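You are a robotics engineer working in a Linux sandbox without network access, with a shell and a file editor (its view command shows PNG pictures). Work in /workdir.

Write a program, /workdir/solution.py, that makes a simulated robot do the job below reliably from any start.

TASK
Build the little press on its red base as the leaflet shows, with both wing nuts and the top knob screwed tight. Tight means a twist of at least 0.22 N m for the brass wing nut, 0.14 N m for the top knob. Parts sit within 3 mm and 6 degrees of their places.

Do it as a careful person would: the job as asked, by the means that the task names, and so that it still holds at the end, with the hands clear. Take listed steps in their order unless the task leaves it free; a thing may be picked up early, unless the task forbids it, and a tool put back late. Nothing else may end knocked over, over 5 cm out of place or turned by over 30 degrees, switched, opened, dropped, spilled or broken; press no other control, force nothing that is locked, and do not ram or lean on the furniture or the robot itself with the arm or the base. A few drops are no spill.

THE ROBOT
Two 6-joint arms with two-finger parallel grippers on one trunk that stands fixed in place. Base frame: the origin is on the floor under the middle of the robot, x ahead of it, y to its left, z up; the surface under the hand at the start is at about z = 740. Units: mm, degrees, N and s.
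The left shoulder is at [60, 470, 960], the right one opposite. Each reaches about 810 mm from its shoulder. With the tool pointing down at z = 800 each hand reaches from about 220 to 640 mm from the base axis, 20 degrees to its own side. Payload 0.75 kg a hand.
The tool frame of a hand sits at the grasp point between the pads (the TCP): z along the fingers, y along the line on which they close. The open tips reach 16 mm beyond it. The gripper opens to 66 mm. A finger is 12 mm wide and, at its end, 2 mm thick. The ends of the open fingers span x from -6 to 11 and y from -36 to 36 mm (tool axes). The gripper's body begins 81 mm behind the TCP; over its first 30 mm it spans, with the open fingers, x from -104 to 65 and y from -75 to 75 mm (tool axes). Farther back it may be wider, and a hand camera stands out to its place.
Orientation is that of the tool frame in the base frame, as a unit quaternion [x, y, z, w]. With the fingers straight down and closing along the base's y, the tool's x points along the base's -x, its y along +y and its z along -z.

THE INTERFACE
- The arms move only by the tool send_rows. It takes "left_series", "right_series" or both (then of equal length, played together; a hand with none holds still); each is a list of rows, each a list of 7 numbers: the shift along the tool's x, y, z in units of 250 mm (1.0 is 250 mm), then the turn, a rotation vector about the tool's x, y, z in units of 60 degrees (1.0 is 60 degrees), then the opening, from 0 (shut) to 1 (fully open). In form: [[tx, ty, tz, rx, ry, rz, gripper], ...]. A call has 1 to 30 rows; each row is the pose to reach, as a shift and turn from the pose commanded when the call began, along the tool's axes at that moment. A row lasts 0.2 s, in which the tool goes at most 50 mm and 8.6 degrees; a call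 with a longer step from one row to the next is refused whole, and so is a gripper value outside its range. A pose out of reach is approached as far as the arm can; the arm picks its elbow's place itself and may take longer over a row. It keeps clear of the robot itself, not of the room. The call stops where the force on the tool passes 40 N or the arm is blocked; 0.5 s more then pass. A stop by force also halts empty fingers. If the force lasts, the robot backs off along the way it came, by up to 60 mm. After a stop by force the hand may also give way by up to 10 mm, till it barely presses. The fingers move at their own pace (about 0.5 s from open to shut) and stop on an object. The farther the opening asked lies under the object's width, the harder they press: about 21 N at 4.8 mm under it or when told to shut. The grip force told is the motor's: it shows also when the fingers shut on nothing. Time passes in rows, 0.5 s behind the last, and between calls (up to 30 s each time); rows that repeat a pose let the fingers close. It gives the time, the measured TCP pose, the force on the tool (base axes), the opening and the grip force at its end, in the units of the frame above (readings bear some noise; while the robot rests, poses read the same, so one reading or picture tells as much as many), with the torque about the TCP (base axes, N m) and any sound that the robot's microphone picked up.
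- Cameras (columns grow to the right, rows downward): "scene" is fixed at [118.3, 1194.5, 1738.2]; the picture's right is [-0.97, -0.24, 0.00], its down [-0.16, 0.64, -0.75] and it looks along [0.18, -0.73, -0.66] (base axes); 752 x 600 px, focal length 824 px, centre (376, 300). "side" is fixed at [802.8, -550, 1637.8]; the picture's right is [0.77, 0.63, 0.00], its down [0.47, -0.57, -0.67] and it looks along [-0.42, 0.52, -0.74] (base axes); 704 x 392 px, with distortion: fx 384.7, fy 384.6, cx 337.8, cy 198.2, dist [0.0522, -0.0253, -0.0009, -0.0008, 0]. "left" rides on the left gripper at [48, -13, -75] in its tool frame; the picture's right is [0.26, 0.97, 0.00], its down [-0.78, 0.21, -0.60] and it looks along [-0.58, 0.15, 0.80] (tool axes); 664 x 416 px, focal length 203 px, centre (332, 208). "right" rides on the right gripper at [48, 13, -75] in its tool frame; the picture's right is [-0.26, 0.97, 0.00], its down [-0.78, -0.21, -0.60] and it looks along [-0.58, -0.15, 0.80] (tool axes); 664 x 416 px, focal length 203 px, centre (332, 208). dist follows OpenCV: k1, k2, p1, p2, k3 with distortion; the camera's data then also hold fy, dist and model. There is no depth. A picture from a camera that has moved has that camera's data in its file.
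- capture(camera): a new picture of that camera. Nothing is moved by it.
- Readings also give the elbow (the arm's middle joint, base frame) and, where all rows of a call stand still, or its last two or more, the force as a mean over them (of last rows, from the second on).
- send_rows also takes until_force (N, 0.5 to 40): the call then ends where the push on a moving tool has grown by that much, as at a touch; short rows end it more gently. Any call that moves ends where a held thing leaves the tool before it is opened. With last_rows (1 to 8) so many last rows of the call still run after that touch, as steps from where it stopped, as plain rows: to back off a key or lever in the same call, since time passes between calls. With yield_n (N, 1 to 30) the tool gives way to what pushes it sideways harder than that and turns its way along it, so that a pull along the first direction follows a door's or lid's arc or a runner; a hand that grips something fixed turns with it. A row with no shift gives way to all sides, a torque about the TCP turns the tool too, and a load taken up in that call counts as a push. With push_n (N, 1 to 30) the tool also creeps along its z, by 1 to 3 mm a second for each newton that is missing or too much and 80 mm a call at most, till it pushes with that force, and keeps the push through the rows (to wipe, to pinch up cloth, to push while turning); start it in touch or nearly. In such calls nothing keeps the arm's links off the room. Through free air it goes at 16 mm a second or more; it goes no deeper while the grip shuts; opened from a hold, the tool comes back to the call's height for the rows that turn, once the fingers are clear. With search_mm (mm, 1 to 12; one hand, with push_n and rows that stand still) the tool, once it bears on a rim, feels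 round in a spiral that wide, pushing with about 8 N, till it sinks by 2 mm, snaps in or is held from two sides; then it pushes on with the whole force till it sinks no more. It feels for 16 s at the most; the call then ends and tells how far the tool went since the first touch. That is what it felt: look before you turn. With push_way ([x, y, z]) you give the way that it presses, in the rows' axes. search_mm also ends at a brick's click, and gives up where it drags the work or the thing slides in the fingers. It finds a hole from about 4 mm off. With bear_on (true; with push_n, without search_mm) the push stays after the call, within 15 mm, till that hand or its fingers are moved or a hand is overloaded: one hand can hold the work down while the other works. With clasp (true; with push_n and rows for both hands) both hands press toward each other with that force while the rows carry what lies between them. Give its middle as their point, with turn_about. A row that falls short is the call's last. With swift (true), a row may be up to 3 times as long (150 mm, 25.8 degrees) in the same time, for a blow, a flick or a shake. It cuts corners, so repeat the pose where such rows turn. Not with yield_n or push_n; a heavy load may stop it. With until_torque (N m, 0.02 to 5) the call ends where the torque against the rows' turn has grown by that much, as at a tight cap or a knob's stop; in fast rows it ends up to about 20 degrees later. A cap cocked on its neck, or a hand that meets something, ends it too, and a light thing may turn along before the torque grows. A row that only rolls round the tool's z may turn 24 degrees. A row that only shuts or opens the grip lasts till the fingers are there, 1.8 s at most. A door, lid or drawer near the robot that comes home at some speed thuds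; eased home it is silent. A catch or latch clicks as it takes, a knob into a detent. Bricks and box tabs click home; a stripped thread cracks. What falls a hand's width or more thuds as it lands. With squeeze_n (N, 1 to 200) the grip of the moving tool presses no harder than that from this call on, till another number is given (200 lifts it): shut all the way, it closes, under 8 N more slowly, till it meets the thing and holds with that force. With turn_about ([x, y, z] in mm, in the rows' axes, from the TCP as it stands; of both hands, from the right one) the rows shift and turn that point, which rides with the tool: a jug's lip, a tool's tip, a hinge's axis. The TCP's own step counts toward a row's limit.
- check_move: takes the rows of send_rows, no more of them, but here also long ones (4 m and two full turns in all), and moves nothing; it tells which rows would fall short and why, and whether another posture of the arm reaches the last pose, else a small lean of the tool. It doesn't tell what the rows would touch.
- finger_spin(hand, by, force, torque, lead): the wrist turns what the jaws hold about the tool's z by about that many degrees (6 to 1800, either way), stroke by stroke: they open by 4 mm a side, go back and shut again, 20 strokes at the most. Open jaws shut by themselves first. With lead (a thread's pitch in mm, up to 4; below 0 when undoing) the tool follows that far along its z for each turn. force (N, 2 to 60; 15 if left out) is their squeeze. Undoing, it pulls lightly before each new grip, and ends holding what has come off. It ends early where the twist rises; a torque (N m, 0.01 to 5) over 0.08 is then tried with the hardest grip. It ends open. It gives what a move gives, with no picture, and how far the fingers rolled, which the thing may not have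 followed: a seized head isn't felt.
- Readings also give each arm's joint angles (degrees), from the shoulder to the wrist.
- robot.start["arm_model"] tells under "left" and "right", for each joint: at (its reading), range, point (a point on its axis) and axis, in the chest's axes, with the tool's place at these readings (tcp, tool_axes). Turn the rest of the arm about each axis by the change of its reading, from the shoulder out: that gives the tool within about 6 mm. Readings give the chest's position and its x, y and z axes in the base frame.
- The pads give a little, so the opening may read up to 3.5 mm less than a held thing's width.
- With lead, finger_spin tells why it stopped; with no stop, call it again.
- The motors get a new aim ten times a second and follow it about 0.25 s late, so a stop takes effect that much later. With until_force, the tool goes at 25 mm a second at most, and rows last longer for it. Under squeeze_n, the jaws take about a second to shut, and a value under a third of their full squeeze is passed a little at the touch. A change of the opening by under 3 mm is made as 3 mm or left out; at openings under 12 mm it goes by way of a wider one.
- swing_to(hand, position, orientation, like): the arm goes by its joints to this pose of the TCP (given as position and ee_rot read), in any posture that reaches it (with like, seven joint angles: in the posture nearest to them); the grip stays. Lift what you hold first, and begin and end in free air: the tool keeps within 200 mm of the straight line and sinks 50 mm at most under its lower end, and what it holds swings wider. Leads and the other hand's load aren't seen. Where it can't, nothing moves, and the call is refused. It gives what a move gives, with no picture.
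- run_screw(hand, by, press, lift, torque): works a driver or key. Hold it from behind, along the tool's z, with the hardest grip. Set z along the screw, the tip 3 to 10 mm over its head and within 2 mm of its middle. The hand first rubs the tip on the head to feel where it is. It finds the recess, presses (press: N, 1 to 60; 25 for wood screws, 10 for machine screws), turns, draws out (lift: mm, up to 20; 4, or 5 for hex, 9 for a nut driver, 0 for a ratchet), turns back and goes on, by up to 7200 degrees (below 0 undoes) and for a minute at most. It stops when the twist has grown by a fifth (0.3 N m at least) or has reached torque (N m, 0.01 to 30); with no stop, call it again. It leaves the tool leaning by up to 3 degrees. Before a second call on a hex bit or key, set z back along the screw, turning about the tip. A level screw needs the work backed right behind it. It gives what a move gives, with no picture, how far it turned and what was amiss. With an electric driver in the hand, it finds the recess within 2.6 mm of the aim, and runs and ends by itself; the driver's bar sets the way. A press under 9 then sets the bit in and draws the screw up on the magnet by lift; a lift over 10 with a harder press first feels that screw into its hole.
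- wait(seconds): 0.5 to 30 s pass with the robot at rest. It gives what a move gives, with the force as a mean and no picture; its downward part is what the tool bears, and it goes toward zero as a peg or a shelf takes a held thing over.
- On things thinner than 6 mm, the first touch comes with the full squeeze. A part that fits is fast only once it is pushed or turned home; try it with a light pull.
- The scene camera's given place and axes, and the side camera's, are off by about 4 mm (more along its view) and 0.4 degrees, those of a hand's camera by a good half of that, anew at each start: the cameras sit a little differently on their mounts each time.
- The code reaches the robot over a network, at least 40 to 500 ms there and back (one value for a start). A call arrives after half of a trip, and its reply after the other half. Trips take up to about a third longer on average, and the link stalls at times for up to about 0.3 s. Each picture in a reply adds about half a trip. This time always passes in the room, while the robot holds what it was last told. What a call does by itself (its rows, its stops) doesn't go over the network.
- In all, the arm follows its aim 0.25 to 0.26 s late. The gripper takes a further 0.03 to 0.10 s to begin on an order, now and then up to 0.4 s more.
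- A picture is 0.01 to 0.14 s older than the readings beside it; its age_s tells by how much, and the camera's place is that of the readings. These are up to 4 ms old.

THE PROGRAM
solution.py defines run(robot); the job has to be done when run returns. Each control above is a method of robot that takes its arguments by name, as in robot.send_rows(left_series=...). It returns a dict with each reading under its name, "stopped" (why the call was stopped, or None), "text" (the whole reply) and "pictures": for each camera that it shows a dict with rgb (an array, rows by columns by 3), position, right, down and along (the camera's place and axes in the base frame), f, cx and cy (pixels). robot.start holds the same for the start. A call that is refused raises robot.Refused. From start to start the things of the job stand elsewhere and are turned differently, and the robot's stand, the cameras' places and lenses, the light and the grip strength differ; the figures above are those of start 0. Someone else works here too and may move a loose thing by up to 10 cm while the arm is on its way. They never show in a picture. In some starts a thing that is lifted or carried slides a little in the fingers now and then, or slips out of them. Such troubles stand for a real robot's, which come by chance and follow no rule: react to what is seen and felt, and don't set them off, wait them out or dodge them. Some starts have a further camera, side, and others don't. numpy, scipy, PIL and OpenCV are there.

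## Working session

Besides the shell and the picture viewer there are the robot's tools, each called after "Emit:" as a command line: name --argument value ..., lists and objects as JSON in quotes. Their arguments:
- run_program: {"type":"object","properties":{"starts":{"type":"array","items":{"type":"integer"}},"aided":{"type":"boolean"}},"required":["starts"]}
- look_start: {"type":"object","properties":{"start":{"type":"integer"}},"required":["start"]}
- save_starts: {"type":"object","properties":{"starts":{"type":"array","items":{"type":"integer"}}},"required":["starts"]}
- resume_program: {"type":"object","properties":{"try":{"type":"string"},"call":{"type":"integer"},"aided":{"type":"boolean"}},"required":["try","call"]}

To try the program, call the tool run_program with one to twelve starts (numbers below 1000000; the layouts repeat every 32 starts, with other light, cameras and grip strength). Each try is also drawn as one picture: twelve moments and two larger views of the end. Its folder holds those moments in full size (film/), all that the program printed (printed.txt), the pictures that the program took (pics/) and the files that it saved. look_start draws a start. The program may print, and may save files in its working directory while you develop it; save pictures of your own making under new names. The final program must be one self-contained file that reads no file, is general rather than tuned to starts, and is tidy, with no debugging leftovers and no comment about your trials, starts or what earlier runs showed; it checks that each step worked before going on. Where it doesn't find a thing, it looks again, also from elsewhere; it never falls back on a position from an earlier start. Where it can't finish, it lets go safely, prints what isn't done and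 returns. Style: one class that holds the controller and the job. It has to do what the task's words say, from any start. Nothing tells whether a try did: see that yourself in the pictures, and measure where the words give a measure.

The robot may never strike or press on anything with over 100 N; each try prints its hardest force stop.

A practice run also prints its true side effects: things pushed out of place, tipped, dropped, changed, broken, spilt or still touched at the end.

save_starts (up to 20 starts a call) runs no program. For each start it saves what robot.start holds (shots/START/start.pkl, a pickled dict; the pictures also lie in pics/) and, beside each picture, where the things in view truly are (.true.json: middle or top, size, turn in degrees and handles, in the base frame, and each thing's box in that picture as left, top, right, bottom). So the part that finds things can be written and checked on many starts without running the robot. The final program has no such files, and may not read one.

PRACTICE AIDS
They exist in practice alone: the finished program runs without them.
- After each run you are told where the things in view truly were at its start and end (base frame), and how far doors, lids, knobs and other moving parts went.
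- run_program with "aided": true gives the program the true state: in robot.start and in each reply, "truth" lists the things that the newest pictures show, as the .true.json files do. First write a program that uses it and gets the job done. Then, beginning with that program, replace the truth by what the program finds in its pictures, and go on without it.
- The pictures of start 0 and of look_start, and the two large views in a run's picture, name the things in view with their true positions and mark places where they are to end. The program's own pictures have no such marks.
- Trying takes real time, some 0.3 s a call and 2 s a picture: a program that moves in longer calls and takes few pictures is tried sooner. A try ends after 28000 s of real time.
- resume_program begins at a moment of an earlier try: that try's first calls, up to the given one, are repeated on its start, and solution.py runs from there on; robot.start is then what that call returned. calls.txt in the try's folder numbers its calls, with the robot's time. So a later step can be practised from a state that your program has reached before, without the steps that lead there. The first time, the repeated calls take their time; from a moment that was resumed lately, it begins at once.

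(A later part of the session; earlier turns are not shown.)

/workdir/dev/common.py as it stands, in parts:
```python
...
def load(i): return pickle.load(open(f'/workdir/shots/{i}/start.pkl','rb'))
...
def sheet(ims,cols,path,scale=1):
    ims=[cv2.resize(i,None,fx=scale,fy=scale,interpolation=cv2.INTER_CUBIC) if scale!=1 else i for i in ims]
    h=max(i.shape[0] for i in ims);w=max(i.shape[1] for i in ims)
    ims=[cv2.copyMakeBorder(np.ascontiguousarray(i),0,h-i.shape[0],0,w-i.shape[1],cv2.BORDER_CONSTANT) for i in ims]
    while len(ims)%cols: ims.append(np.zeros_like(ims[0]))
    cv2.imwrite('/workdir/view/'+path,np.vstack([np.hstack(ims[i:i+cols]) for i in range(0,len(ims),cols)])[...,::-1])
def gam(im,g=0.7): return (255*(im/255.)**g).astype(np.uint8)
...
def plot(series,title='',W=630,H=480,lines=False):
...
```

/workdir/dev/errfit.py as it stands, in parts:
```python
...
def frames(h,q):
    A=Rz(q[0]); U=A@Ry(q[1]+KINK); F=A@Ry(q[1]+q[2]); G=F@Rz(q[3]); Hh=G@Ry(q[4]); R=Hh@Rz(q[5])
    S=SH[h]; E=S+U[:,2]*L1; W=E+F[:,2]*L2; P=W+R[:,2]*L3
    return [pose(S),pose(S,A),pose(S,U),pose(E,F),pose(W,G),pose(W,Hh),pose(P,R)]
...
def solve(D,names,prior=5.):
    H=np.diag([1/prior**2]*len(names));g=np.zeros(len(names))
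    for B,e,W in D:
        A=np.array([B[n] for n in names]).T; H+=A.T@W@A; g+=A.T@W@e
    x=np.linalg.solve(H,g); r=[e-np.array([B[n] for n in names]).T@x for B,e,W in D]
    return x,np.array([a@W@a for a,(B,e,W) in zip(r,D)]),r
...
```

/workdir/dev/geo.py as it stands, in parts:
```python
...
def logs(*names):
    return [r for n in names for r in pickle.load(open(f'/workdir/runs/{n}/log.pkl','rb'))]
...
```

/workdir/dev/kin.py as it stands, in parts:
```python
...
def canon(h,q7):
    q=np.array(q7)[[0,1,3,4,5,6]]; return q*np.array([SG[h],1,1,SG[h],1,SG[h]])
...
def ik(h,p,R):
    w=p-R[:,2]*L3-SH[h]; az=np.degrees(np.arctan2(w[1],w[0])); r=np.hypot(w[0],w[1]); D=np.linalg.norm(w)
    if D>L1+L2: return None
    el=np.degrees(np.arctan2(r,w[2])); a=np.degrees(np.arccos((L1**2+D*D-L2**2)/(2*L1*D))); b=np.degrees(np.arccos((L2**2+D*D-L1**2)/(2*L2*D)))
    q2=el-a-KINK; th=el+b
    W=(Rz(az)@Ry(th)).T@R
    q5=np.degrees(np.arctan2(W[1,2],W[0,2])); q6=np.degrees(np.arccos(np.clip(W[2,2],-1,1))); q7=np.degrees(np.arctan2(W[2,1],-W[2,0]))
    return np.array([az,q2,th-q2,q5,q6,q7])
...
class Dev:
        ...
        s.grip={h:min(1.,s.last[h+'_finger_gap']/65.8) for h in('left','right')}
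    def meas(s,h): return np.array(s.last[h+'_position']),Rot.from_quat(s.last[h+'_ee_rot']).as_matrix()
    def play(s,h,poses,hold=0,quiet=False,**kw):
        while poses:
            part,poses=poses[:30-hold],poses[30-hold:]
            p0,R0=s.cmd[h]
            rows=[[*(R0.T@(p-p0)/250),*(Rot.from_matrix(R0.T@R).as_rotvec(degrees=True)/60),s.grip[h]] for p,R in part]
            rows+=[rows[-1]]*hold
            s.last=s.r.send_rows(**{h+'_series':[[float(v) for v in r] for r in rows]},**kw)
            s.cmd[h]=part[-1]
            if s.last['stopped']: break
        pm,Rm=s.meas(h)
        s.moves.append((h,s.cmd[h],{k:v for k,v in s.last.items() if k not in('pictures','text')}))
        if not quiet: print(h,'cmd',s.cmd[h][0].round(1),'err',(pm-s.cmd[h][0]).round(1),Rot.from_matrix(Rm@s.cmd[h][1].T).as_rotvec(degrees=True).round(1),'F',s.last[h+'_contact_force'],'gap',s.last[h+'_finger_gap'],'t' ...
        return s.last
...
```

View /workdir/view/a.png

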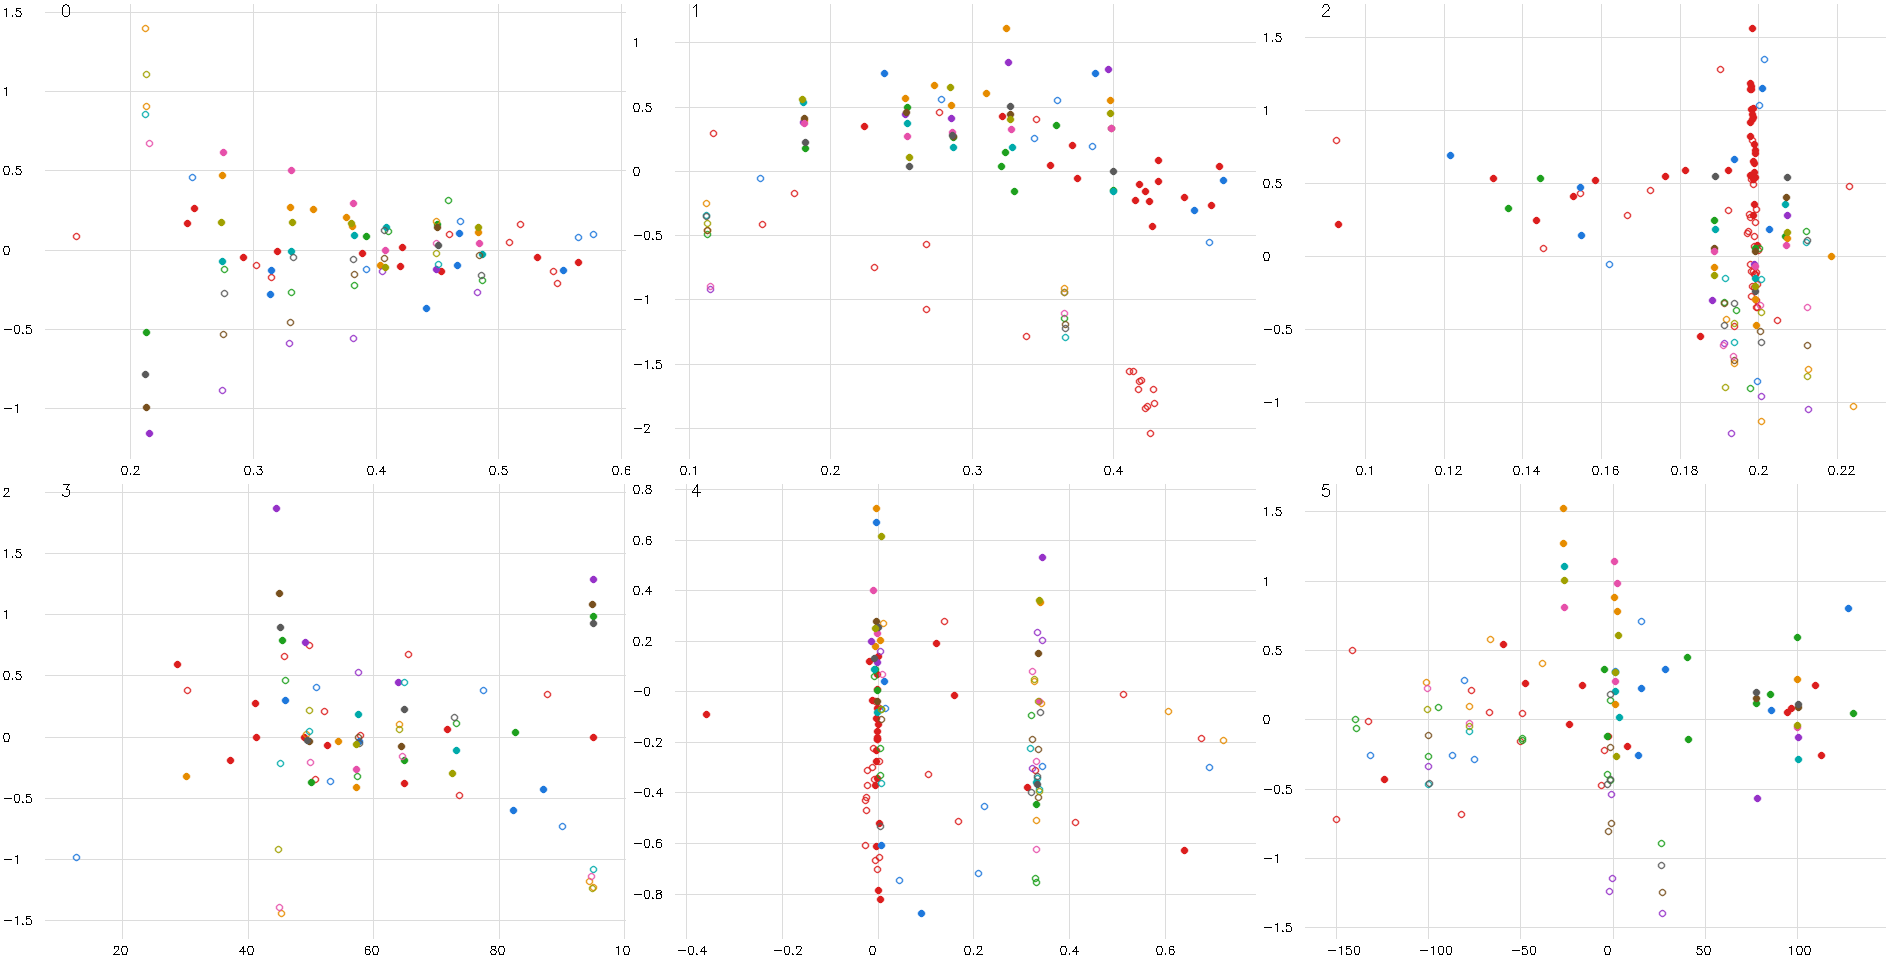

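```bash
cd /workdir/dev; cat > t9.py <<'EOF'
from errfit import *
import glob
from scipy.optimize import least_squares
np.set_printoptions(suppress=True,linewidth=200,precision=2)
def jacobian(h,q):
    F=frames(h,q); P=F[6][:3,3]; ax=[F[1][:3,2],F[2][:3,1],F[3][:3,1],F[4][:3,2],F[5][:3,1],F[6][:3,2]]; o=[F[k][:3,3] for k in range(1,7)]
    return np.array([np.r_[np.cross(a,P-p)/1000,a] for a,p in zip(ax,o)]).T
def grav(h,q):
    F=frames(h,q); S,E,W,P=F[0][:3,3],F[3][:3,3],F[4][:3,3],F[6][:3,3]
    ms=[(.8,S+(E-S)*.7),(1.,(E+W)/2),(1.,W+(P-W)*.4)]
    def tq(i,o,ax): return sum(np.cross(p-o,[0,0,-9.81*m])@ax for m,p in ms[i:])/1000
    return np.array([0,tq(0,S,F[1][:3,1]),tq(1,E,F[1][:3,1]),tq(2,W,F[3][:3,2]),tq(2,W,F[4][:3,1]),0])
rows=[]
for f in sorted(glob.glob('/workdir/runs/00[56]*/moves.pkl')):
    M=pickle.load(open(f,'rb')); prev={}
    for h,cmd,r in M:
        if r['stopped']: break
        qc=ik(h,*cmd); qm=ik(h,np.array(r[h+'_position']),Rot.from_quat(r[h+'_ee_rot']).as_matrix())
        if qc is None or qm is None or qm[2]<38 or qm[4]<20: continue
        J=jacobian(h,qm); tau=J.T@np.r_[r[h+'_contact_force'],r[h+'_ft_torque']]
        Jw=J.copy(); Jw[:3]=J[:3]*1000*np.pi/180; p=np.array(r[h+'_position'])-[400,0,1000]
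        A=np.eye(6); A[:3,3:]=-np.cross(np.eye(3),p).T*np.pi/180*-1
        A[:3,3:]=np.array([np.cross(e,p) for e in np.eye(3)]).T*np.pi/180
        rows.append((f.split('/')[3]+h[0],qm,qc-qm,qm-prev.get(h,qm),tau,grav(h,qm),np.linalg.solve(Jw,A)))
        prev[h]=qm
names=sorted({r[0] for r in rows}); N=len(names)
ni=np.array([names.index(r[0]) for r in rows]); Q,LAG,DQ,TAU,G,B=[np.array([r[k] for r in rows]) for k in range(1,7)]
def lag(x): return LAG+np.einsum('nij,nj->ni',B,x[18:].reshape(N,6)[ni])
def res(x): return (lag(x)-x[:6]*TAU-x[6:12]*G).ravel()
s=least_squares(lambda x:np.r_[res(x),x*1e-3],np.zeros(18+6*N),loss='soft_l1',f_scale=.1); x=s.x
print(x[:6],x[6:12]); print(x[18:].reshape(N,6)); print(res(x).reshape(-1,6).std(0))
Lg=lag(x)
ims=[plot([(TAU[ni==k,j],Lg[ni==k,j]-x[6+j]*G[ni==k,j],k) for k in range(N)],str(j),H=380) for j in range(6)]
ims+=[plot([((G[:,j] if j in(1,2,3,4) else Q[:,j])[(ni==k)&(DQ[:,j]*sg>.4)],Lg[(ni==k)&(DQ[:,j]*sg>.4),j],k,sg>0) for k in range(N) for sg in(1,-1)],str(j),H=380) for j in range(6)]
sheet(ims,3,'a.png')
EOF
python3 t9.py
```

```text
[-0.06  0.1  -0.1  -0.06  0.05 -1.26] [-0.   -0.06 -0.1  -0.9  -0.31  0.  ]
[[ 1.02 -0.88  7.18 -0.49 -0.57  0.02]
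 [ 0.83  1.63 14.62  1.11 -0.97  0.03]
 [ 0.98 -0.73  8.16 -0.49 -0.69 -0.05]
 [ 0.23  0.55 10.74  1.   -0.68  0.1 ]
 [-0.23  0.34  9.16 -1.02 -0.25 -0.12]
 [ 1.39  0.94  8.47  0.46 -0.66 -0.05]
 [ 0.54 -0.23 10.57 -0.77 -0.67 -0.07]
 [ 0.84  0.79 10.84  0.99 -0.57  0.02]
 [ 0.31 -0.7   9.49 -0.62 -0.55 -0.04]
 [ 0.4   0.43  9.21  0.73 -0.71  0.02]]
[0.15 0.58 0.28 0.15 0.26 0.22]
```

View /workdir/view/a.png

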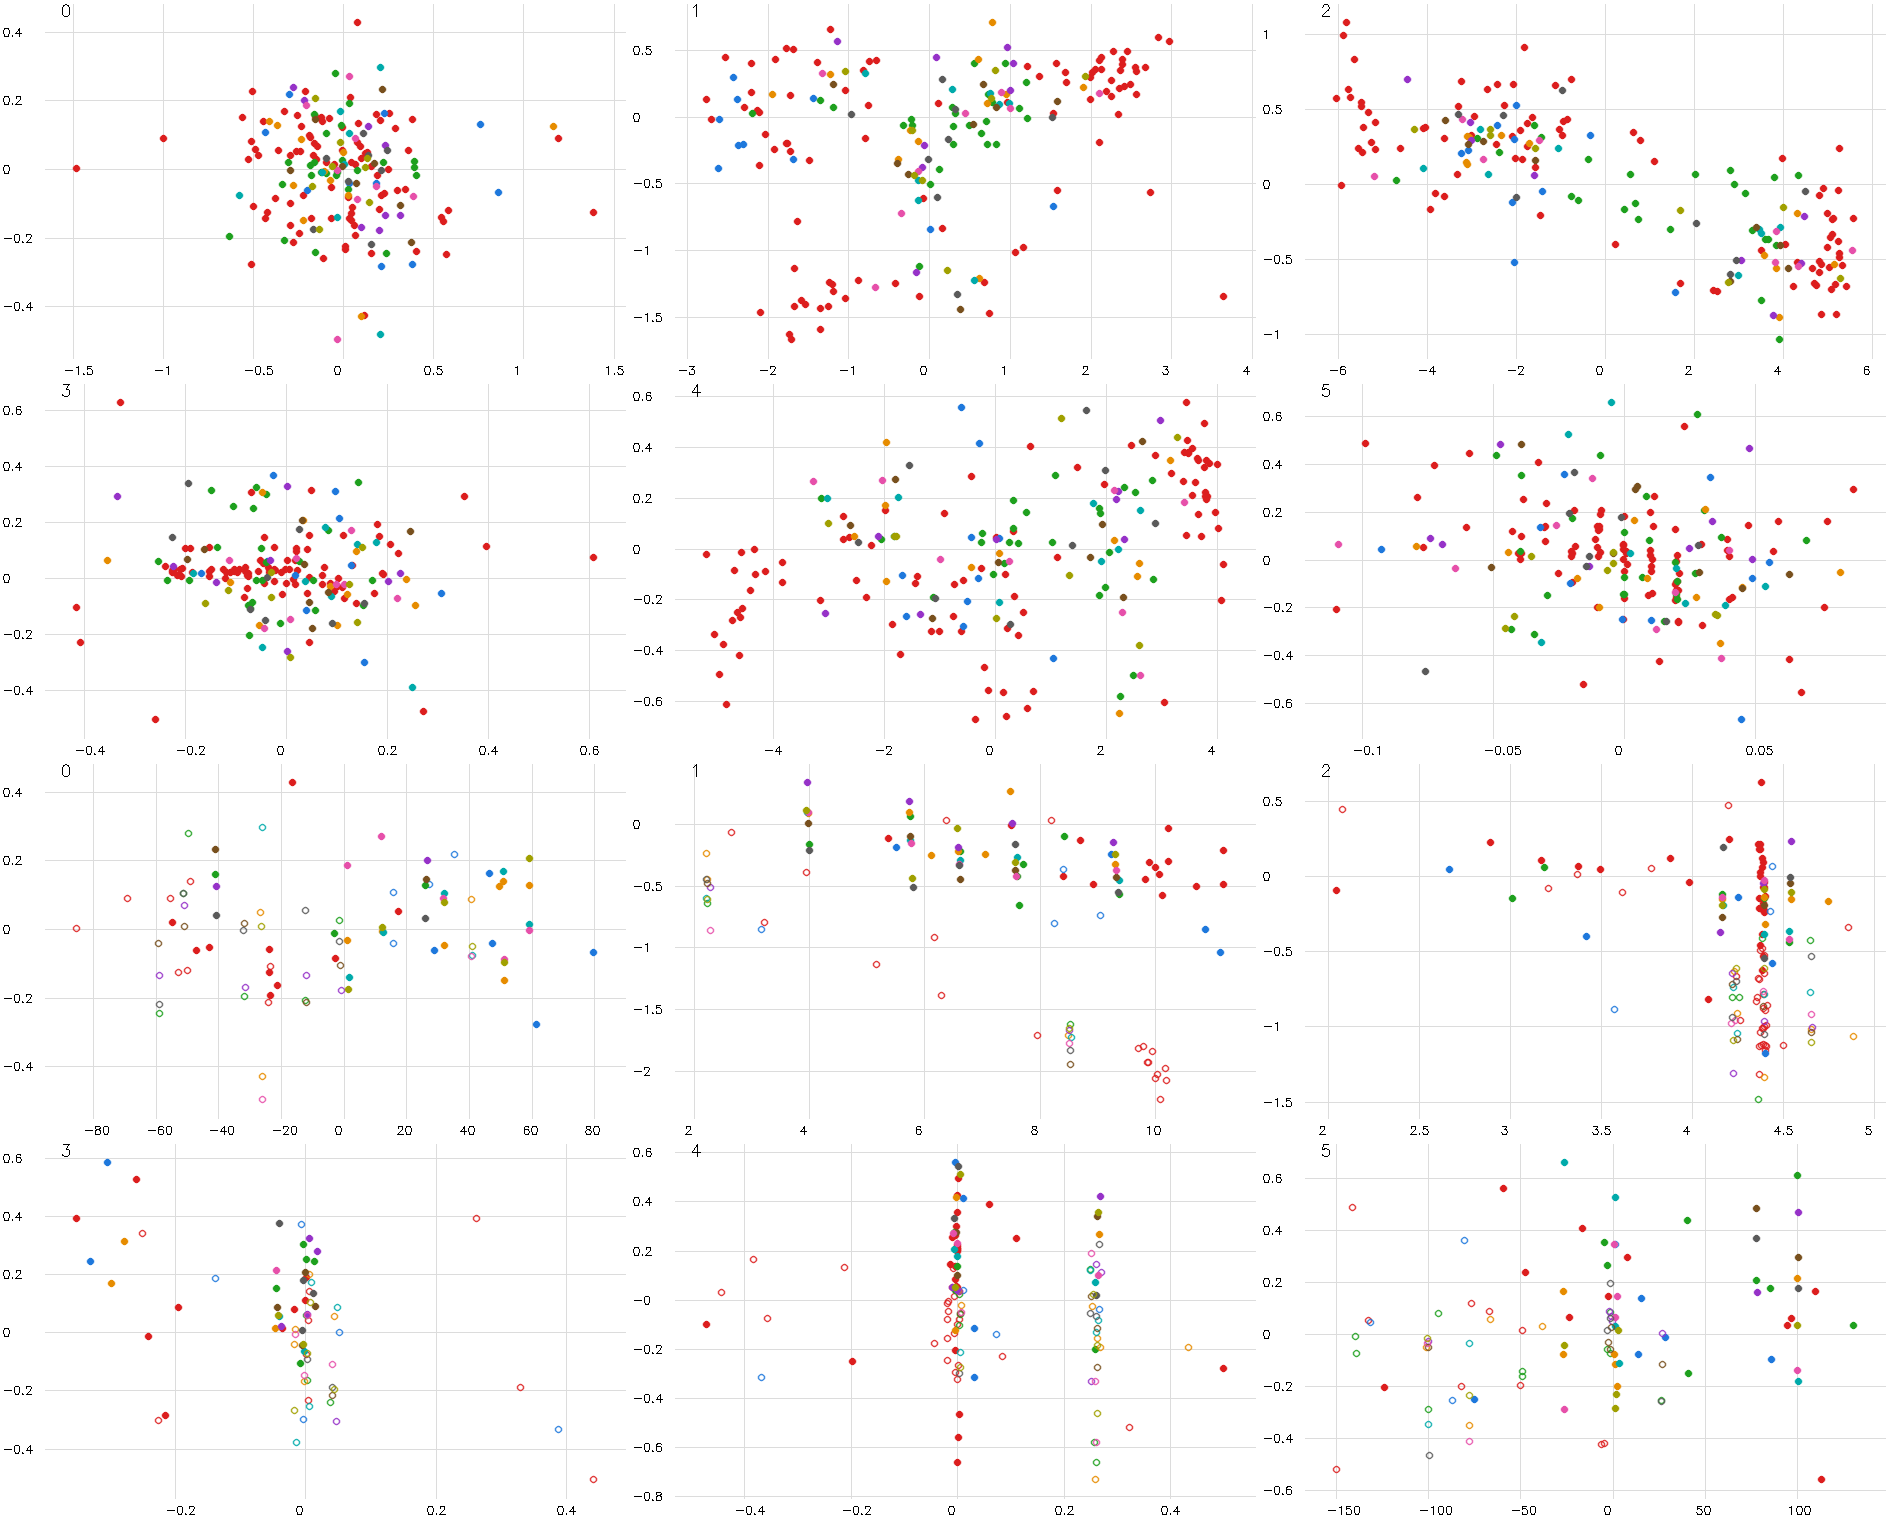

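```bash
cd /workdir/dev; cat > t10.py <<'EOF'
from kin import *
from common import *
M=pickle.load(open('/workdir/runs/005_start0/moves.pkl','rb'))
S=[(ik(h,*cmd),ik(h,np.array(r[h+'_position']),Rot.from_quat(r[h+'_ee_rot']).as_matrix()),cmd[0],np.array(r[h+'_position'])) for h,cmd,r in M if h=='left' and np.abs(cmd[0]-[410,90,1010]).max()<10.1]
A,Q,C,P=[np.array([s[k] for s in S]) for k in range(4)]
print(A[0])
t=np.arange(len(A))
sheet([plot([(t,A[:,j]),(t,Q[:,j])],str(j),H=380,lines=True) for j in range(6)]+[plot([(t,C[:,j]),(t,P[:,j])],'xyz'[j],H=380,lines=True) for j in range(3)],3,'a.png')
EOF
python3 t10.py
```

```text
[-4.89182489e+01  3.42708848e+01  5.07819721e+01  2.79915564e-16
  9.49471432e+01 -4.89182489e+01]
```

View /workdir/view/a.png

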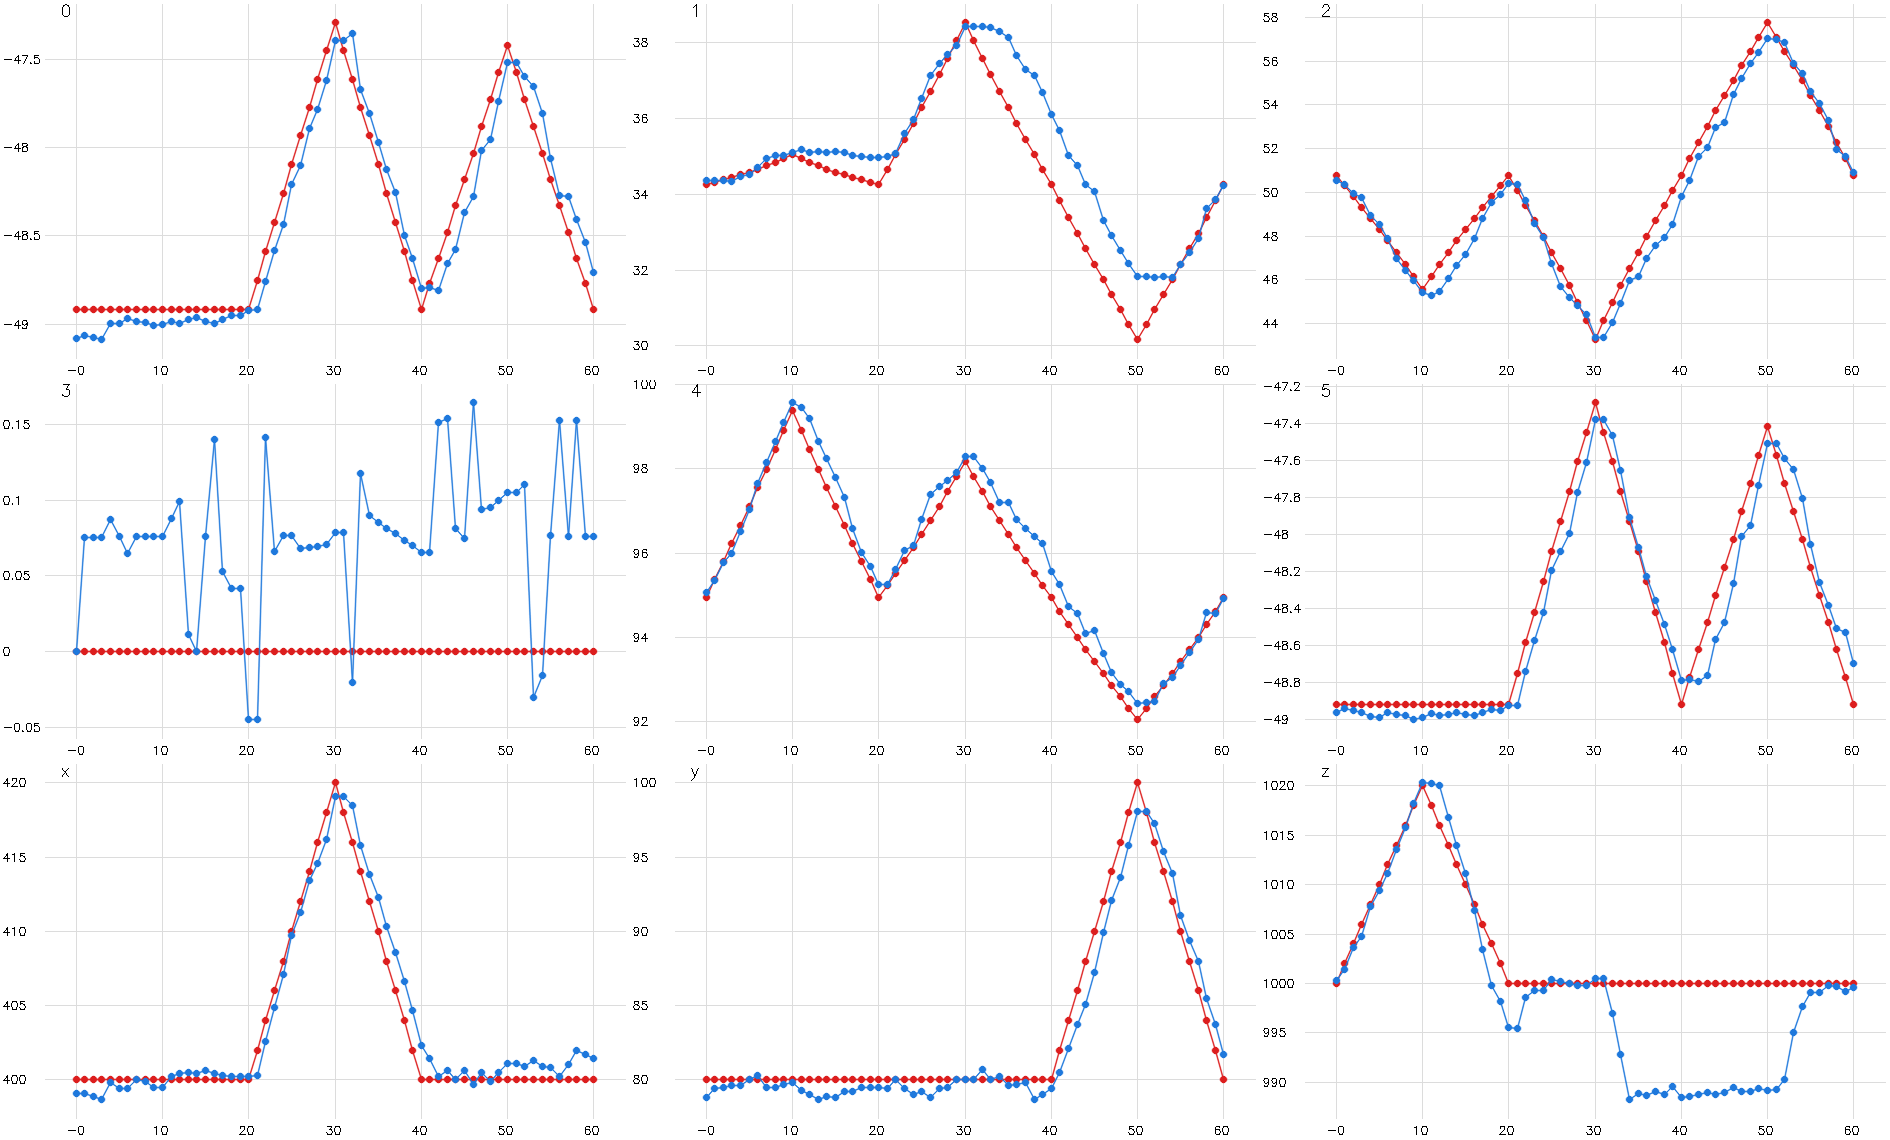

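```bash
cd /workdir/dev; cat >> t10.py <<'EOF'
np.set_printoptions(suppress=True,linewidth=200,precision=2)
for h,cmd,r in [m for m in M if m[0]=='left' and np.abs(m[1][0]-[410,90,1010]).max()<10.1][:45]:
    q=canon(h,r['left_joint angles']); print(cmd[0],r['left_position'],r['left_ee_rot'],q,ik(h,*cmd)-q,fk(h,q)[0]-r['left_position'])
EOF
python3 t10.py; grep -A4 "^\[4" /workdir/runs/005_start0/printed.txt | head
```

```text
[-4.89182489e+01  3.42708848e+01  5.07819721e+01  2.79915564e-16
  9.49471432e+01 -4.89182489e+01]
[ 400.   80. 1000.] [399.1, 78.8, 1000.3] [0.001, 1.0, 0.0, 0.0] [-49.1  34.4  50.6  -0.   95.  -48.9] [ 0.18 -0.13  0.18  0.   -0.05 -0.02] [-0.04 -0.22 -0.52]
[ 400.   80. 1002.] [399.1, 79.4, 1001.4] [0.001, 1.0, 0.001, 0.0] [-49.1  34.4  50.3  -0.   95.3 -49. ] [ 0.18 -0.08  0.01  0.    0.07  0.08] [-0.13 -0.72 -0.05]
[ 400.   80. 1004.] [398.9, 79.5, 1003.6] [0.001, 1.0, 0.001, 0.0] [-49.1  34.5  49.9  -0.   95.8 -49. ] [ 0.18 -0.12 -0.08  0.   -0.    0.08] [-0.24 -0.46 -1.07]
[ 400.   80. 1006.] [398.7, 79.6, 1004.8] [0.001, 1.0, 0.001, 0.0] [-49.1  34.5  49.6  -0.   96.1 -49. ] [ 0.18 -0.05 -0.27  0.    0.13  0.08] [-0.15 -0.44 -0.71]
[ 400.   80. 1008.] [399.8, 79.6, 1007.8] [0.0, 1.0, 0.0, 0.001] [-49.   34.6  48.8  -0.   96.6 -49. ] [ 0.08 -0.09  0.02  0.    0.06  0.08] [-0.12 -0.35 -0.45]
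[ 400.   80. 1010.] [399.4, 80.0, 1009.4] [0.0, 1.0, 0.001, 0.0] [-49.   34.7  48.3  -0.   97.1 -49. ] [ 0.08 -0.11  0.01  0.    0.    0.08] [ 0.13 -0.58 -0.35]
[ 400.   80. 1012.] [399.4, 80.3, 1011.1] [0.0, 1.0, 0.002, -0.001] [-49.   34.7  48.   -0.   97.5 -49. ] [ 0.08 -0.03 -0.21  0.    0.05  0.08] [-0.23 -0.47 -0.49]
[ 400.   80. 1014.] [400.0, 79.5, 1013.6] [0.0, 1.0, 0.001, 0.0] [-49.   35.1  46.8  -0.   98.2 -48.9] [ 0.08 -0.35  0.45  0.   -0.21 -0.02] [ 0.   -0.63 -0.38]
[ 400.   80. 1016.] [399.9, 79.5, 1015.8] [0.0, 1.0, 0.001, 0.0] [-49.   35.1  46.3  -0.   98.7 -48.9] [ 0.08 -0.25  0.41  0.   -0.25 -0.02] [-0.15 -0.34  0.01]
[ 400.   80. 1018.] [399.5, 79.7, 1018.2] [0.0, 1.0, 0.001, 0.0] [-49.   35.2  45.8  -0.   99.2 -48.9] [ 0.08 -0.26  0.35  0.   -0.29 -0.02] [ 0.05 -0.31 -0.71]
[ 400.   80. 1020.] [399.5, 79.8, 1020.3] [0.0, 1.0, 0.001, 0.0] [-49.   35.2  45.3  -0.   99.6 -48.9] [ 0.08 -0.15  0.28  0.   -0.23 -0.02] [ 0.01 -0.36 -0.23]
[ 400.   80. 1018.] [400.2, 79.3, 1020.2] [0.0, 1.0, 0.0, 0.001] [-49.   35.2  45.4  -0.   99.3 -48.9] [ 0.08 -0.26  0.75  0.   -0.39 -0.02] [-0.18 -0.45 -0.64]
[ 400.   80. 1016.] [400.4, 79.0, 1020.0] [0.0, 1.0, -0.001, 0.002] [-49.   35.2  45.4  -0.   99.2 -48.9] [ 0.08 -0.35  1.31  0.   -0.75 -0.02] [-0.15 -0.41 -0.44]
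[ 400.   80. 1014.] [400.5, 78.7, 1016.8] [0.0, 1.0, -0.001, 0.001] [-49.   35.2  46.   -0.   98.6 -48.9] [ 0.08 -0.45  1.25  0.   -0.61 -0.02] [ 0.08 -0.49 -0.35]
[ 400.   80. 1012.] [400.4, 78.9, 1014.0] [0.0, 1.0, 0.0, 0.0] [-49.   35.2  46.6  -0.   98.3 -48.9] [ 0.08 -0.53  1.19  0.   -0.75 -0.02] [-0.21 -0.25 -0.65]
[ 400.   80. 1010.] [400.6, 78.8, 1011.1] [0.0, 1.0, 0.001, 0.0] [-49.   35.2  47.1  -0.   97.8 -48.9] [ 0.08 -0.61  1.21  0.   -0.7  -0.02] [-0.17 -0.42 -0.35]
[ 400.   80. 1008.] [400.4, 79.2, 1007.4] [0.0, 1.0, 0.003, -0.001] [-49.   35.2  47.9  -0.   97.2 -48.9] [ 0.08 -0.69  0.92  0.   -0.54 -0.02] [-0.08 -0.7  -0.8 ]
[ 400.   80. 1006.] [400.3, 79.2, 1003.4] [0.0, 1.0, 0.003, -0.002] [-49.   35.2  48.6  -0.   96.7 -48.9] [ 0.08 -0.75  0.73  0.   -0.47 -0.02] [-0.16 -0.49 -0.44]
[ 400.   80. 1004.] [400.2, 79.5, 999.8] [0.0, 1.0, 0.004, -0.003] [-49.   35.2  49.4  -0.   96.1 -48.9] [ 0.08 -0.82  0.42  0.   -0.3  -0.02] [-0.24 -0.58 -1.  ]
[ 400.   80. 1002.] [400.2, 79.5, 998.2] [0.0, 1.0, 0.004, -0.003] [-49.   35.1  49.7  -0.   95.8 -49. ] [ 0.08 -0.78  0.61  0.   -0.43  0.08] [-0.19 -0.64 -0.05]
[ 400.   80. 1000.] [400.2, 79.5, 995.5] [0.0, 1.0, 0.004, -0.004] [-49.   35.1  50.3  -0.   95.3 -49. ] [ 0.08 -0.83  0.48  0.   -0.35  0.08] [-0.24 -0.58 -0.48]
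[ 402.   80. 1000.] [400.3, 79.4, 995.4] [0.0, 1.0, 0.004, -0.004] [-49.   35.1  50.3  -0.   95.3 -48.9] [ 0.25 -0.44 -0.19  0.   -0.07  0.15] [-0.34 -0.48 -0.38]
[ 404.   80. 1000.] [402.6, 80.0, 998.6] [0.0, 1.0, 0.003, -0.001] [-48.7  35.2  49.6  -0.   95.6 -48.7] [ 0.11 -0.14 -0.18  0.   -0.07  0.11] [ 0.16 -0.15 -0.85]
[ 406.   80. 1000.] [404.9, 79.4, 999.3] [0.0, 1.0, 0.002, -0.001] [-48.6  35.6  48.7  -0.   95.9 -48.6] [ 0.18 -0.14  0.02  0.   -0.07  0.18] [-0.2  -0.39 -0.5 ]
[ 408.   80. 1000.] [407.1, 79.0, 999.3] [0.0, 1.0, 0.001, 0.0] [-48.4  36.1  47.8  -0.   96.3 -48.4] [ 0.14 -0.23  0.2   0.   -0.17  0.14] [ 0.03  0.02 -0.37]
[ 410.   80. 1000.] [409.7, 79.2, 1000.4] [0.0, 1.0, 0.001, 0.0] [-48.2  36.5  46.8  -0.   96.7 -48.2] [ 0.11 -0.21  0.46  0.   -0.25  0.11] [-0.02 -0.3   0.07]
[ 412.   80. 1000.] [411.3, 78.8, 1000.2] [0.0, 1.0, 0.002, -0.001] [-48.1  37.1  45.9  -0.   97.2 -48.1] [ 0.17 -0.38  0.61  0.   -0.42  0.17] [-0.1  -0.22 -0.56]
[ 414.   80. 1000.] [413.4, 79.4, 1000.0] [-0.001, 1.0, 0.002, -0.001] [-47.9  37.4  45.3  -0.   97.4 -47.9] [ 0.13 -0.25  0.44  0.   -0.29  0.13] [-0.02 -0.49  0.  ]
[ 416.   80. 1000.] [414.6, 79.5, 999.8] [0.0, 1.0, 0.002, -0.001] [-47.7  37.7  45.   -0.   97.6 -47.7] [ 0.09 -0.1  -0.06  0.   -0.14  0.09] [ 0.38  0.38 -1.  ]
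[ 418.   80. 1000.] [416.2, 80.0, 999.8] [0.0, 1.0, 0.002, -0.001] [-47.6  37.9  44.5  -0.   97.8 -47.6] [ 0.15  0.16 -0.37  0.    0.01  0.15] [ 0.03 -0.12 -0.25]
[ 420.   80. 1000.] [419.1, 80.0, 1000.5] [0.0, 1.0, 0.001, 0.0] [-47.4  38.6  43.1  -0.   98.4 -47.4] [ 0.11 -0.07  0.19  0.   -0.22  0.11] [ 0.03 -0.55 -0.17]
[ 418.   80. 1000.] [419.1, 80.0, 1000.5] [0.0, 1.0, 0.001, 0.0] [-47.4  38.6  43.1  -0.   98.4 -47.4] [-0.05 -0.54  1.03  0.   -0.59 -0.05] [ 0.03 -0.55 -0.17]
[ 416.   80. 1000.] [418.5, 80.7, 997.0] [-0.001, 1.0, 0.003, -0.003] [-47.4  38.6  43.9  -0.   98.1 -47.4] [-0.21 -1.    1.04  0.   -0.64 -0.21] [-0.17 -0.39 -0.81]
[ 414.   80. 1000.] [415.8, 80.0, 992.8] [0.0, 1.0, 0.007, -0.005] [-47.7  38.5  44.7  -0.   97.8 -47.6] [-0.07 -1.35  1.04  0.   -0.69 -0.17] [-0.38 -0.61  0.18]
[ 412.   80. 1000.] [413.8, 80.2, 988.3] [-0.001, 1.0, 0.01, -0.008] [-47.8  38.4  45.9  -0.   97.2 -47.8] [-0.13 -1.68  0.61  0.   -0.42 -0.13] [-0.04 -0.34 -0.6 ]
[ 410.   80. 1000.] [412.3, 79.6, 988.9] [-0.001, 1.0, 0.01, -0.008] [-48.   38.2  46.1  -0.   97.1 -47.9] [-0.09 -1.91  1.16  0.   -0.65 -0.19] [-0.13 -0.72 -0.39]
[ 408.   80. 1000.] [410.3, 79.7, 988.7] [-0.001, 1.0, 0.01, -0.008] [-48.1  37.7  47.1  -0.   96.6 -48.1] [-0.16 -1.83  0.9   0.   -0.47 -0.16] [ 0.19 -0.32 -0.78]
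[ 406.   80. 1000.] [408.6, 79.8, 989.1] [-0.001, 1.0, 0.01, -0.008] [-48.2  37.3  47.6  -0.   96.5 -48.2] [-0.22 -1.84  1.12  0.   -0.67 -0.22] [ 0.3  -0.02 -0.09]
[ 404.   80. 1000.] [406.6, 78.7, 988.8] [0.0, 1.0, 0.01, -0.008] [-48.5  37.2  47.9  -0.   96.3 -48.5] [-0.09 -2.14  1.52  0.   -0.77 -0.09] [ 0.08 -0.55 -0.43]
[ 402.   80. 1000.] [404.7, 79.0, 989.6] [0.0, 1.0, 0.01, -0.008] [-48.6  36.7  48.7  -0.   96.  -48.6] [-0.15 -2.04  1.41  0.   -0.77 -0.15] [ 0.2  -0.21 -0.81]
[ 400.   80. 1000.] [402.3, 79.4, 988.5] [0.0, 1.0, 0.01, -0.008] [-48.8  36.2  49.7  -0.   95.5 -48.8] [-0.12 -1.93  1.08  0.   -0.55 -0.12] [ 0.18 -0.61 -0.34]
[ 400.   82. 1000.] [401.4, 80.5, 988.6] [0.0, 1.0, 0.01, -0.008] [-48.8  35.7  50.5  -0.   95.1 -48.8] [ 0.03 -1.87  1.04  0.   -0.47  0.03] [ 0.19 -0.7  -0.05]
[ 400.   84. 1000.] [400.2, 82.1, 988.8] [0.0, 1.0, 0.01, -0.007] [-48.8  35.1  51.6  -0.   94.7 -48.8] [ 0.17 -1.7   0.68  0.   -0.38  0.17] [-0.18 -0.5  -0.53]
[ 400.   86. 1000.] [400.6, 83.7, 989.0] [-0.001, 1.0, 0.01, -0.007] [-48.6  34.8  52.   -0.   94.5 -48.6] [ 0.12 -1.82  1.01  0.   -0.49  0.12] [ 0.29 -0.37 -0.1 ]
[ 400.   88. 1000.] [400.0, 85.1, 988.8] [0.0, 1.0, 0.009, -0.007] [-48.6  34.4  52.8  -0.   94.1 -48.5] [ 0.27 -1.84  0.92  0.   -0.38  0.17] [-0.02 -0.73 -0.46]
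[401.4, 81.6, 999.8] [-12.0, 14.4, -5.7]
[401.5, 81.5, 999.8] [-10.5, 12.7, -4.1]
[401.5, 81.4, 999.9] [-8.9, 10.4, -3.5]
[401.5, 81.3, 999.9] [-9.0, 10.1, -4.1]
left cmd [ 300.  400. 1050.] err [ 0.1 -2.5 -1.4] [-0.2  0.5 -0. ] F [8.6, -2.4, 4.8] gap 65.9 t 142.5 None
right cmd [ 337. -319.  859.] err [0.5 3.4 4.8] [ 0.9 -0.5  0. ] F [1.5, 0.3, 5.3] gap 65.9 t 144.2 None
UNREACHABLE right [ 282.62851761 -349.20399794  794.52402849] [  41.00747894   21.72164387  170.30940574 -161.76217431   61.34032321
 -175.11492466]
```

```bash
cd /workdir/dev
python3 -c "
from joint import *
V,Cs,objs,par=pickle.load(open('joint1.pkl','rb'))
for k in par: print(k,par[k])
"
```

```text
base {'n': 16, 'ro': 74.83, 'ri': 69.48, 'z0': 0, 'zf': 12, 'zr': 26.25, 'a0': 40.71, 'a1': 44.68, 'za': 19.33, 'aa': 26.12, 'b0': 55.1, 'b1': 60.45, 'zb': 21.53, 'ab': 26.26, 'ew': 15.69, 'el': 120.17, 'eh': 9.94, 'pr': 7.01, 'py': 87.89, 'ph': 123.73, 'sr': 3.26, 'sh': 154.91, 'sl': 97.45, 's0': 9.2, 's1': 12.45, 'sz': 22.19, 'sb': 9.93, 'rf': 72.38, 'ra': 172.51}
stave {'da': 21.89, 'r0': 47.42, 'r1': 55.11, 'zc': 74.04, 'rc': 54.35, 'ri': 46.51, 'zi': 79.06, 'w': 8.76, 'b0': 17.26, 'b1': 24.58, 'b2': 46.65, 'b3': 57.6, 'rb': 58.68, 'ba': 30.94}
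beam {'dr': 43.33, 'dh': 11.48, 'l': 104.85, 'w': 15.88, 'z0': 50.29, 'z1': 71.5, 'cr': 14.83, 'ch': 17.59, 'sr': 6.56, 'k0': 92.45, 'k1': 92.4, 'nr': 10.96, 'nh': 72.0, 'kr': 8.67, 'q': 4.64, 'q1': 106.43, 'tr': 2.39, 't1': 114.1, 'hr': 3.96, 'hx': 88.31}
wheel {'ri': 37.1, 'ro': 44.98, 'zo': 8.8, 'rt': 43.34, 'h': 11.09, 'q': 4.94, 'hb': 11.95, 'hh': 11.11, 'sw': 2.81, 's0': 2.81, 's1': 7.98}
nut {'r': 8.5, 'r1': 8.08, 'h': 11.26, 't': 1.49, 'x0': 7.34, 'z0': 1.05, 'x1': 16.59, 'z1': 6.5, 'x2': 20.26, 'z2': 11.37, 'x3': 20.78, 'z3': 18.22, 'x4': 17.26, 'z4': 22.32, 'x5': 12.56, 'z5': 21.64, 'x6': 8.07, 'z6': 15.16}
knob {'r': 12.96, 'z0': 11.52, 's': 7.06}
hoop {'ri': 56.44, 'rb': 58.95, 'ro': 59.69, 'h': 15.59}
plate {'r': 40.77, 'h': 0.09, 's': 3.82, 'z0': 10.18, 'k': 7.91, 'z1': 23.45}
```

```bash
cd /workdir/dev; python3 -c "
from geo import *
L=logs('005_start0')
r=[r for r in L if r['tag']=='leaflet'][0]
sheet([gam(r['pictures']['left']['rgb'][::-1,::-1],.9)],1,'a.png',2.5)
for i in range(20):
    s=load(i); print(i,s['left_position'],s['left_ee_rot'],s['right_position'],s['right_ee_rot'],s['arm_model']['left']['point'][1],s['chest position'])
"
```

```text
0 [322.7, 265.4, 1132.2] [0.001, 1.0, 0.004, -0.005] [342.6, -82.4, 1019.9] [-0.001, 1.0, -0.007, -0.004] [60.0, 470.0, 0.0] [0.2, 0.1, 959.9]
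1 [346.9, 64.0, 1019.7] [0.002, 1.0, 0.007, -0.004] [292.9, -197.9, 1138.1] [-0.002, 1.0, -0.005, -0.004] [60.0, 470.0, 0.0] [0.1, 0.1, 959.9]
2 [341.6, 241.9, 1085.6] [0.0, 1.0, 0.005, -0.005] [277.4, -78.6, 1048.4] [-0.003, 1.0, -0.007, -0.003] [60.0, 470.0, 0.0] [-0.0, 0.1, 960.0]
3 [358.5, 214.5, 1067.4] [0.001, 1.0, 0.004, -0.004] [267.0, -109.7, 1087.4] [-0.002, 1.0, -0.006, -0.003] [60.0, 470.0, 0.0] [-0.0, -0.1, 959.9]
4 [387.2, 243.5, 1021.1] [0.002, 1.0, 0.004, -0.007] [333.9, -112.1, 1047.1] [-0.003, 1.0, -0.006, -0.005] [60.0, 470.0, 0.0] [0.3, 0.1, 959.9]
5 [310.8, 168.2, 1104.0] [0.001, 1.0, 0.006, -0.003] [331.2, -121.2, 1044.6] [-0.002, 1.0, -0.006, -0.004] [60.0, 470.0, 0.0] [-0.1, -0.1, 959.9]
6 [290.7, 202.1, 1108.2] [0.001, 1.0, 0.006, -0.004] [285.8, -39.8, 1082.6] [-0.003, 1.0, -0.008, -0.004] [60.0, 470.0, 0.0] [0.0, -0.1, 960.2]
7 [340.3, 243.1, 1090.9] [0.0, 1.0, 0.004, -0.005] [347.8, -58.3, 1019.4] [-0.002, 1.0, -0.007, -0.004] [60.0, 470.0, 0.0] [-0.0, -0.1, 959.9]
8 [323.7, 142.1, 1021.0] [0.001, 1.0, 0.005, -0.003] [279.6, -72.0, 1089.7] [-0.004, 1.0, -0.005, -0.004] [60.0, 470.0, 0.0] [0.1, -0.1, 960.0]
9 [317.5, 155.7, 1066.6] [0.001, 1.0, 0.006, -0.004] [321.2, -146.0, 1051.4] [-0.002, 1.0, -0.004, -0.003] [60.0, 470.0, 0.0] [0.1, 0.0, 959.9]
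10 [272.7, 94.9, 1091.7] [0.002, 1.0, 0.007, -0.005] [343.5, -238.1, 1085.1] [-0.001, 1.0, -0.004, -0.005] [60.0, 470.0, 0.0] [-0.1, 0.1, 960.2]
11 [287.7, 19.3, 1069.2] [0.002, 1.0, 0.008, -0.003] [340.4, -242.0, 1079.0] [-0.002, 1.0, -0.004, -0.005] [60.0, 470.0, 0.0] [0.1, 0.2, 960.1]
12 [368.8, 194.9, 1021.1] [0.001, 1.0, 0.004, -0.005] [325.6, -135.4, 1021.3] [-0.003, 1.0, -0.005, -0.005] [60.0, 470.0, 0.0] [-0.1, 0.1, 959.9]
13 [264.0, 119.2, 1085.1] [0.002, 1.0, 0.007, -0.003] [320.4, -147.9, 1021.5] [-0.003, 1.0, -0.004, -0.004] [60.0, 470.0, 0.0] [-0.1, 0.0, 960.0]
14 [315.8, 159.0, 1078.3] [0.001, 1.0, 0.006, -0.005] [271.6, -97.6, 1070.6] [-0.002, 1.0, -0.006, -0.004] [60.0, 470.0, 0.0] [-0.2, -0.1, 960.1]
15 [349.9, 40.9, 1019.0] [0.003, 1.0, 0.008, -0.004] [305.2, -179.6, 1118.5] [-0.002, 1.0, -0.006, -0.004] [60.0, 470.0, 0.0] [0.1, 0.1, 959.9]
16 [274.0, 91.6, 1088.7] [0.003, 1.0, 0.007, -0.004] [291.4, -200.3, 1142.3] [-0.001, 1.0, -0.005, -0.004] [60.0, 470.0, 0.0] [-0.1, 0.1, 960.0]
17 [264.7, 116.4, 1092.6] [0.001, 1.0, 0.007, -0.004] [276.9, -77.7, 1055.0] [-0.003, 1.0, -0.006, -0.004] [60.0, 470.0, 0.0] [0.2, 0.1, 959.9]
18 [294.2, 196.3, 1123.9] [0.002, 1.0, 0.005, -0.004] [337.1, -102.4, 1020.6] [-0.003, 1.0, -0.006, -0.005] [60.0, 470.0, 0.0] [-0.2, 0.0, 960.0]
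19 [281.9, 213.4, 1117.7] [0.001, 1.0, 0.005, -0.004] [288.3, -6.5, 1068.4] [-0.003, 1.0, -0.007, -0.004] [60.0, 470.0, 0.0] [-0.0, -0.0, 959.8]
```

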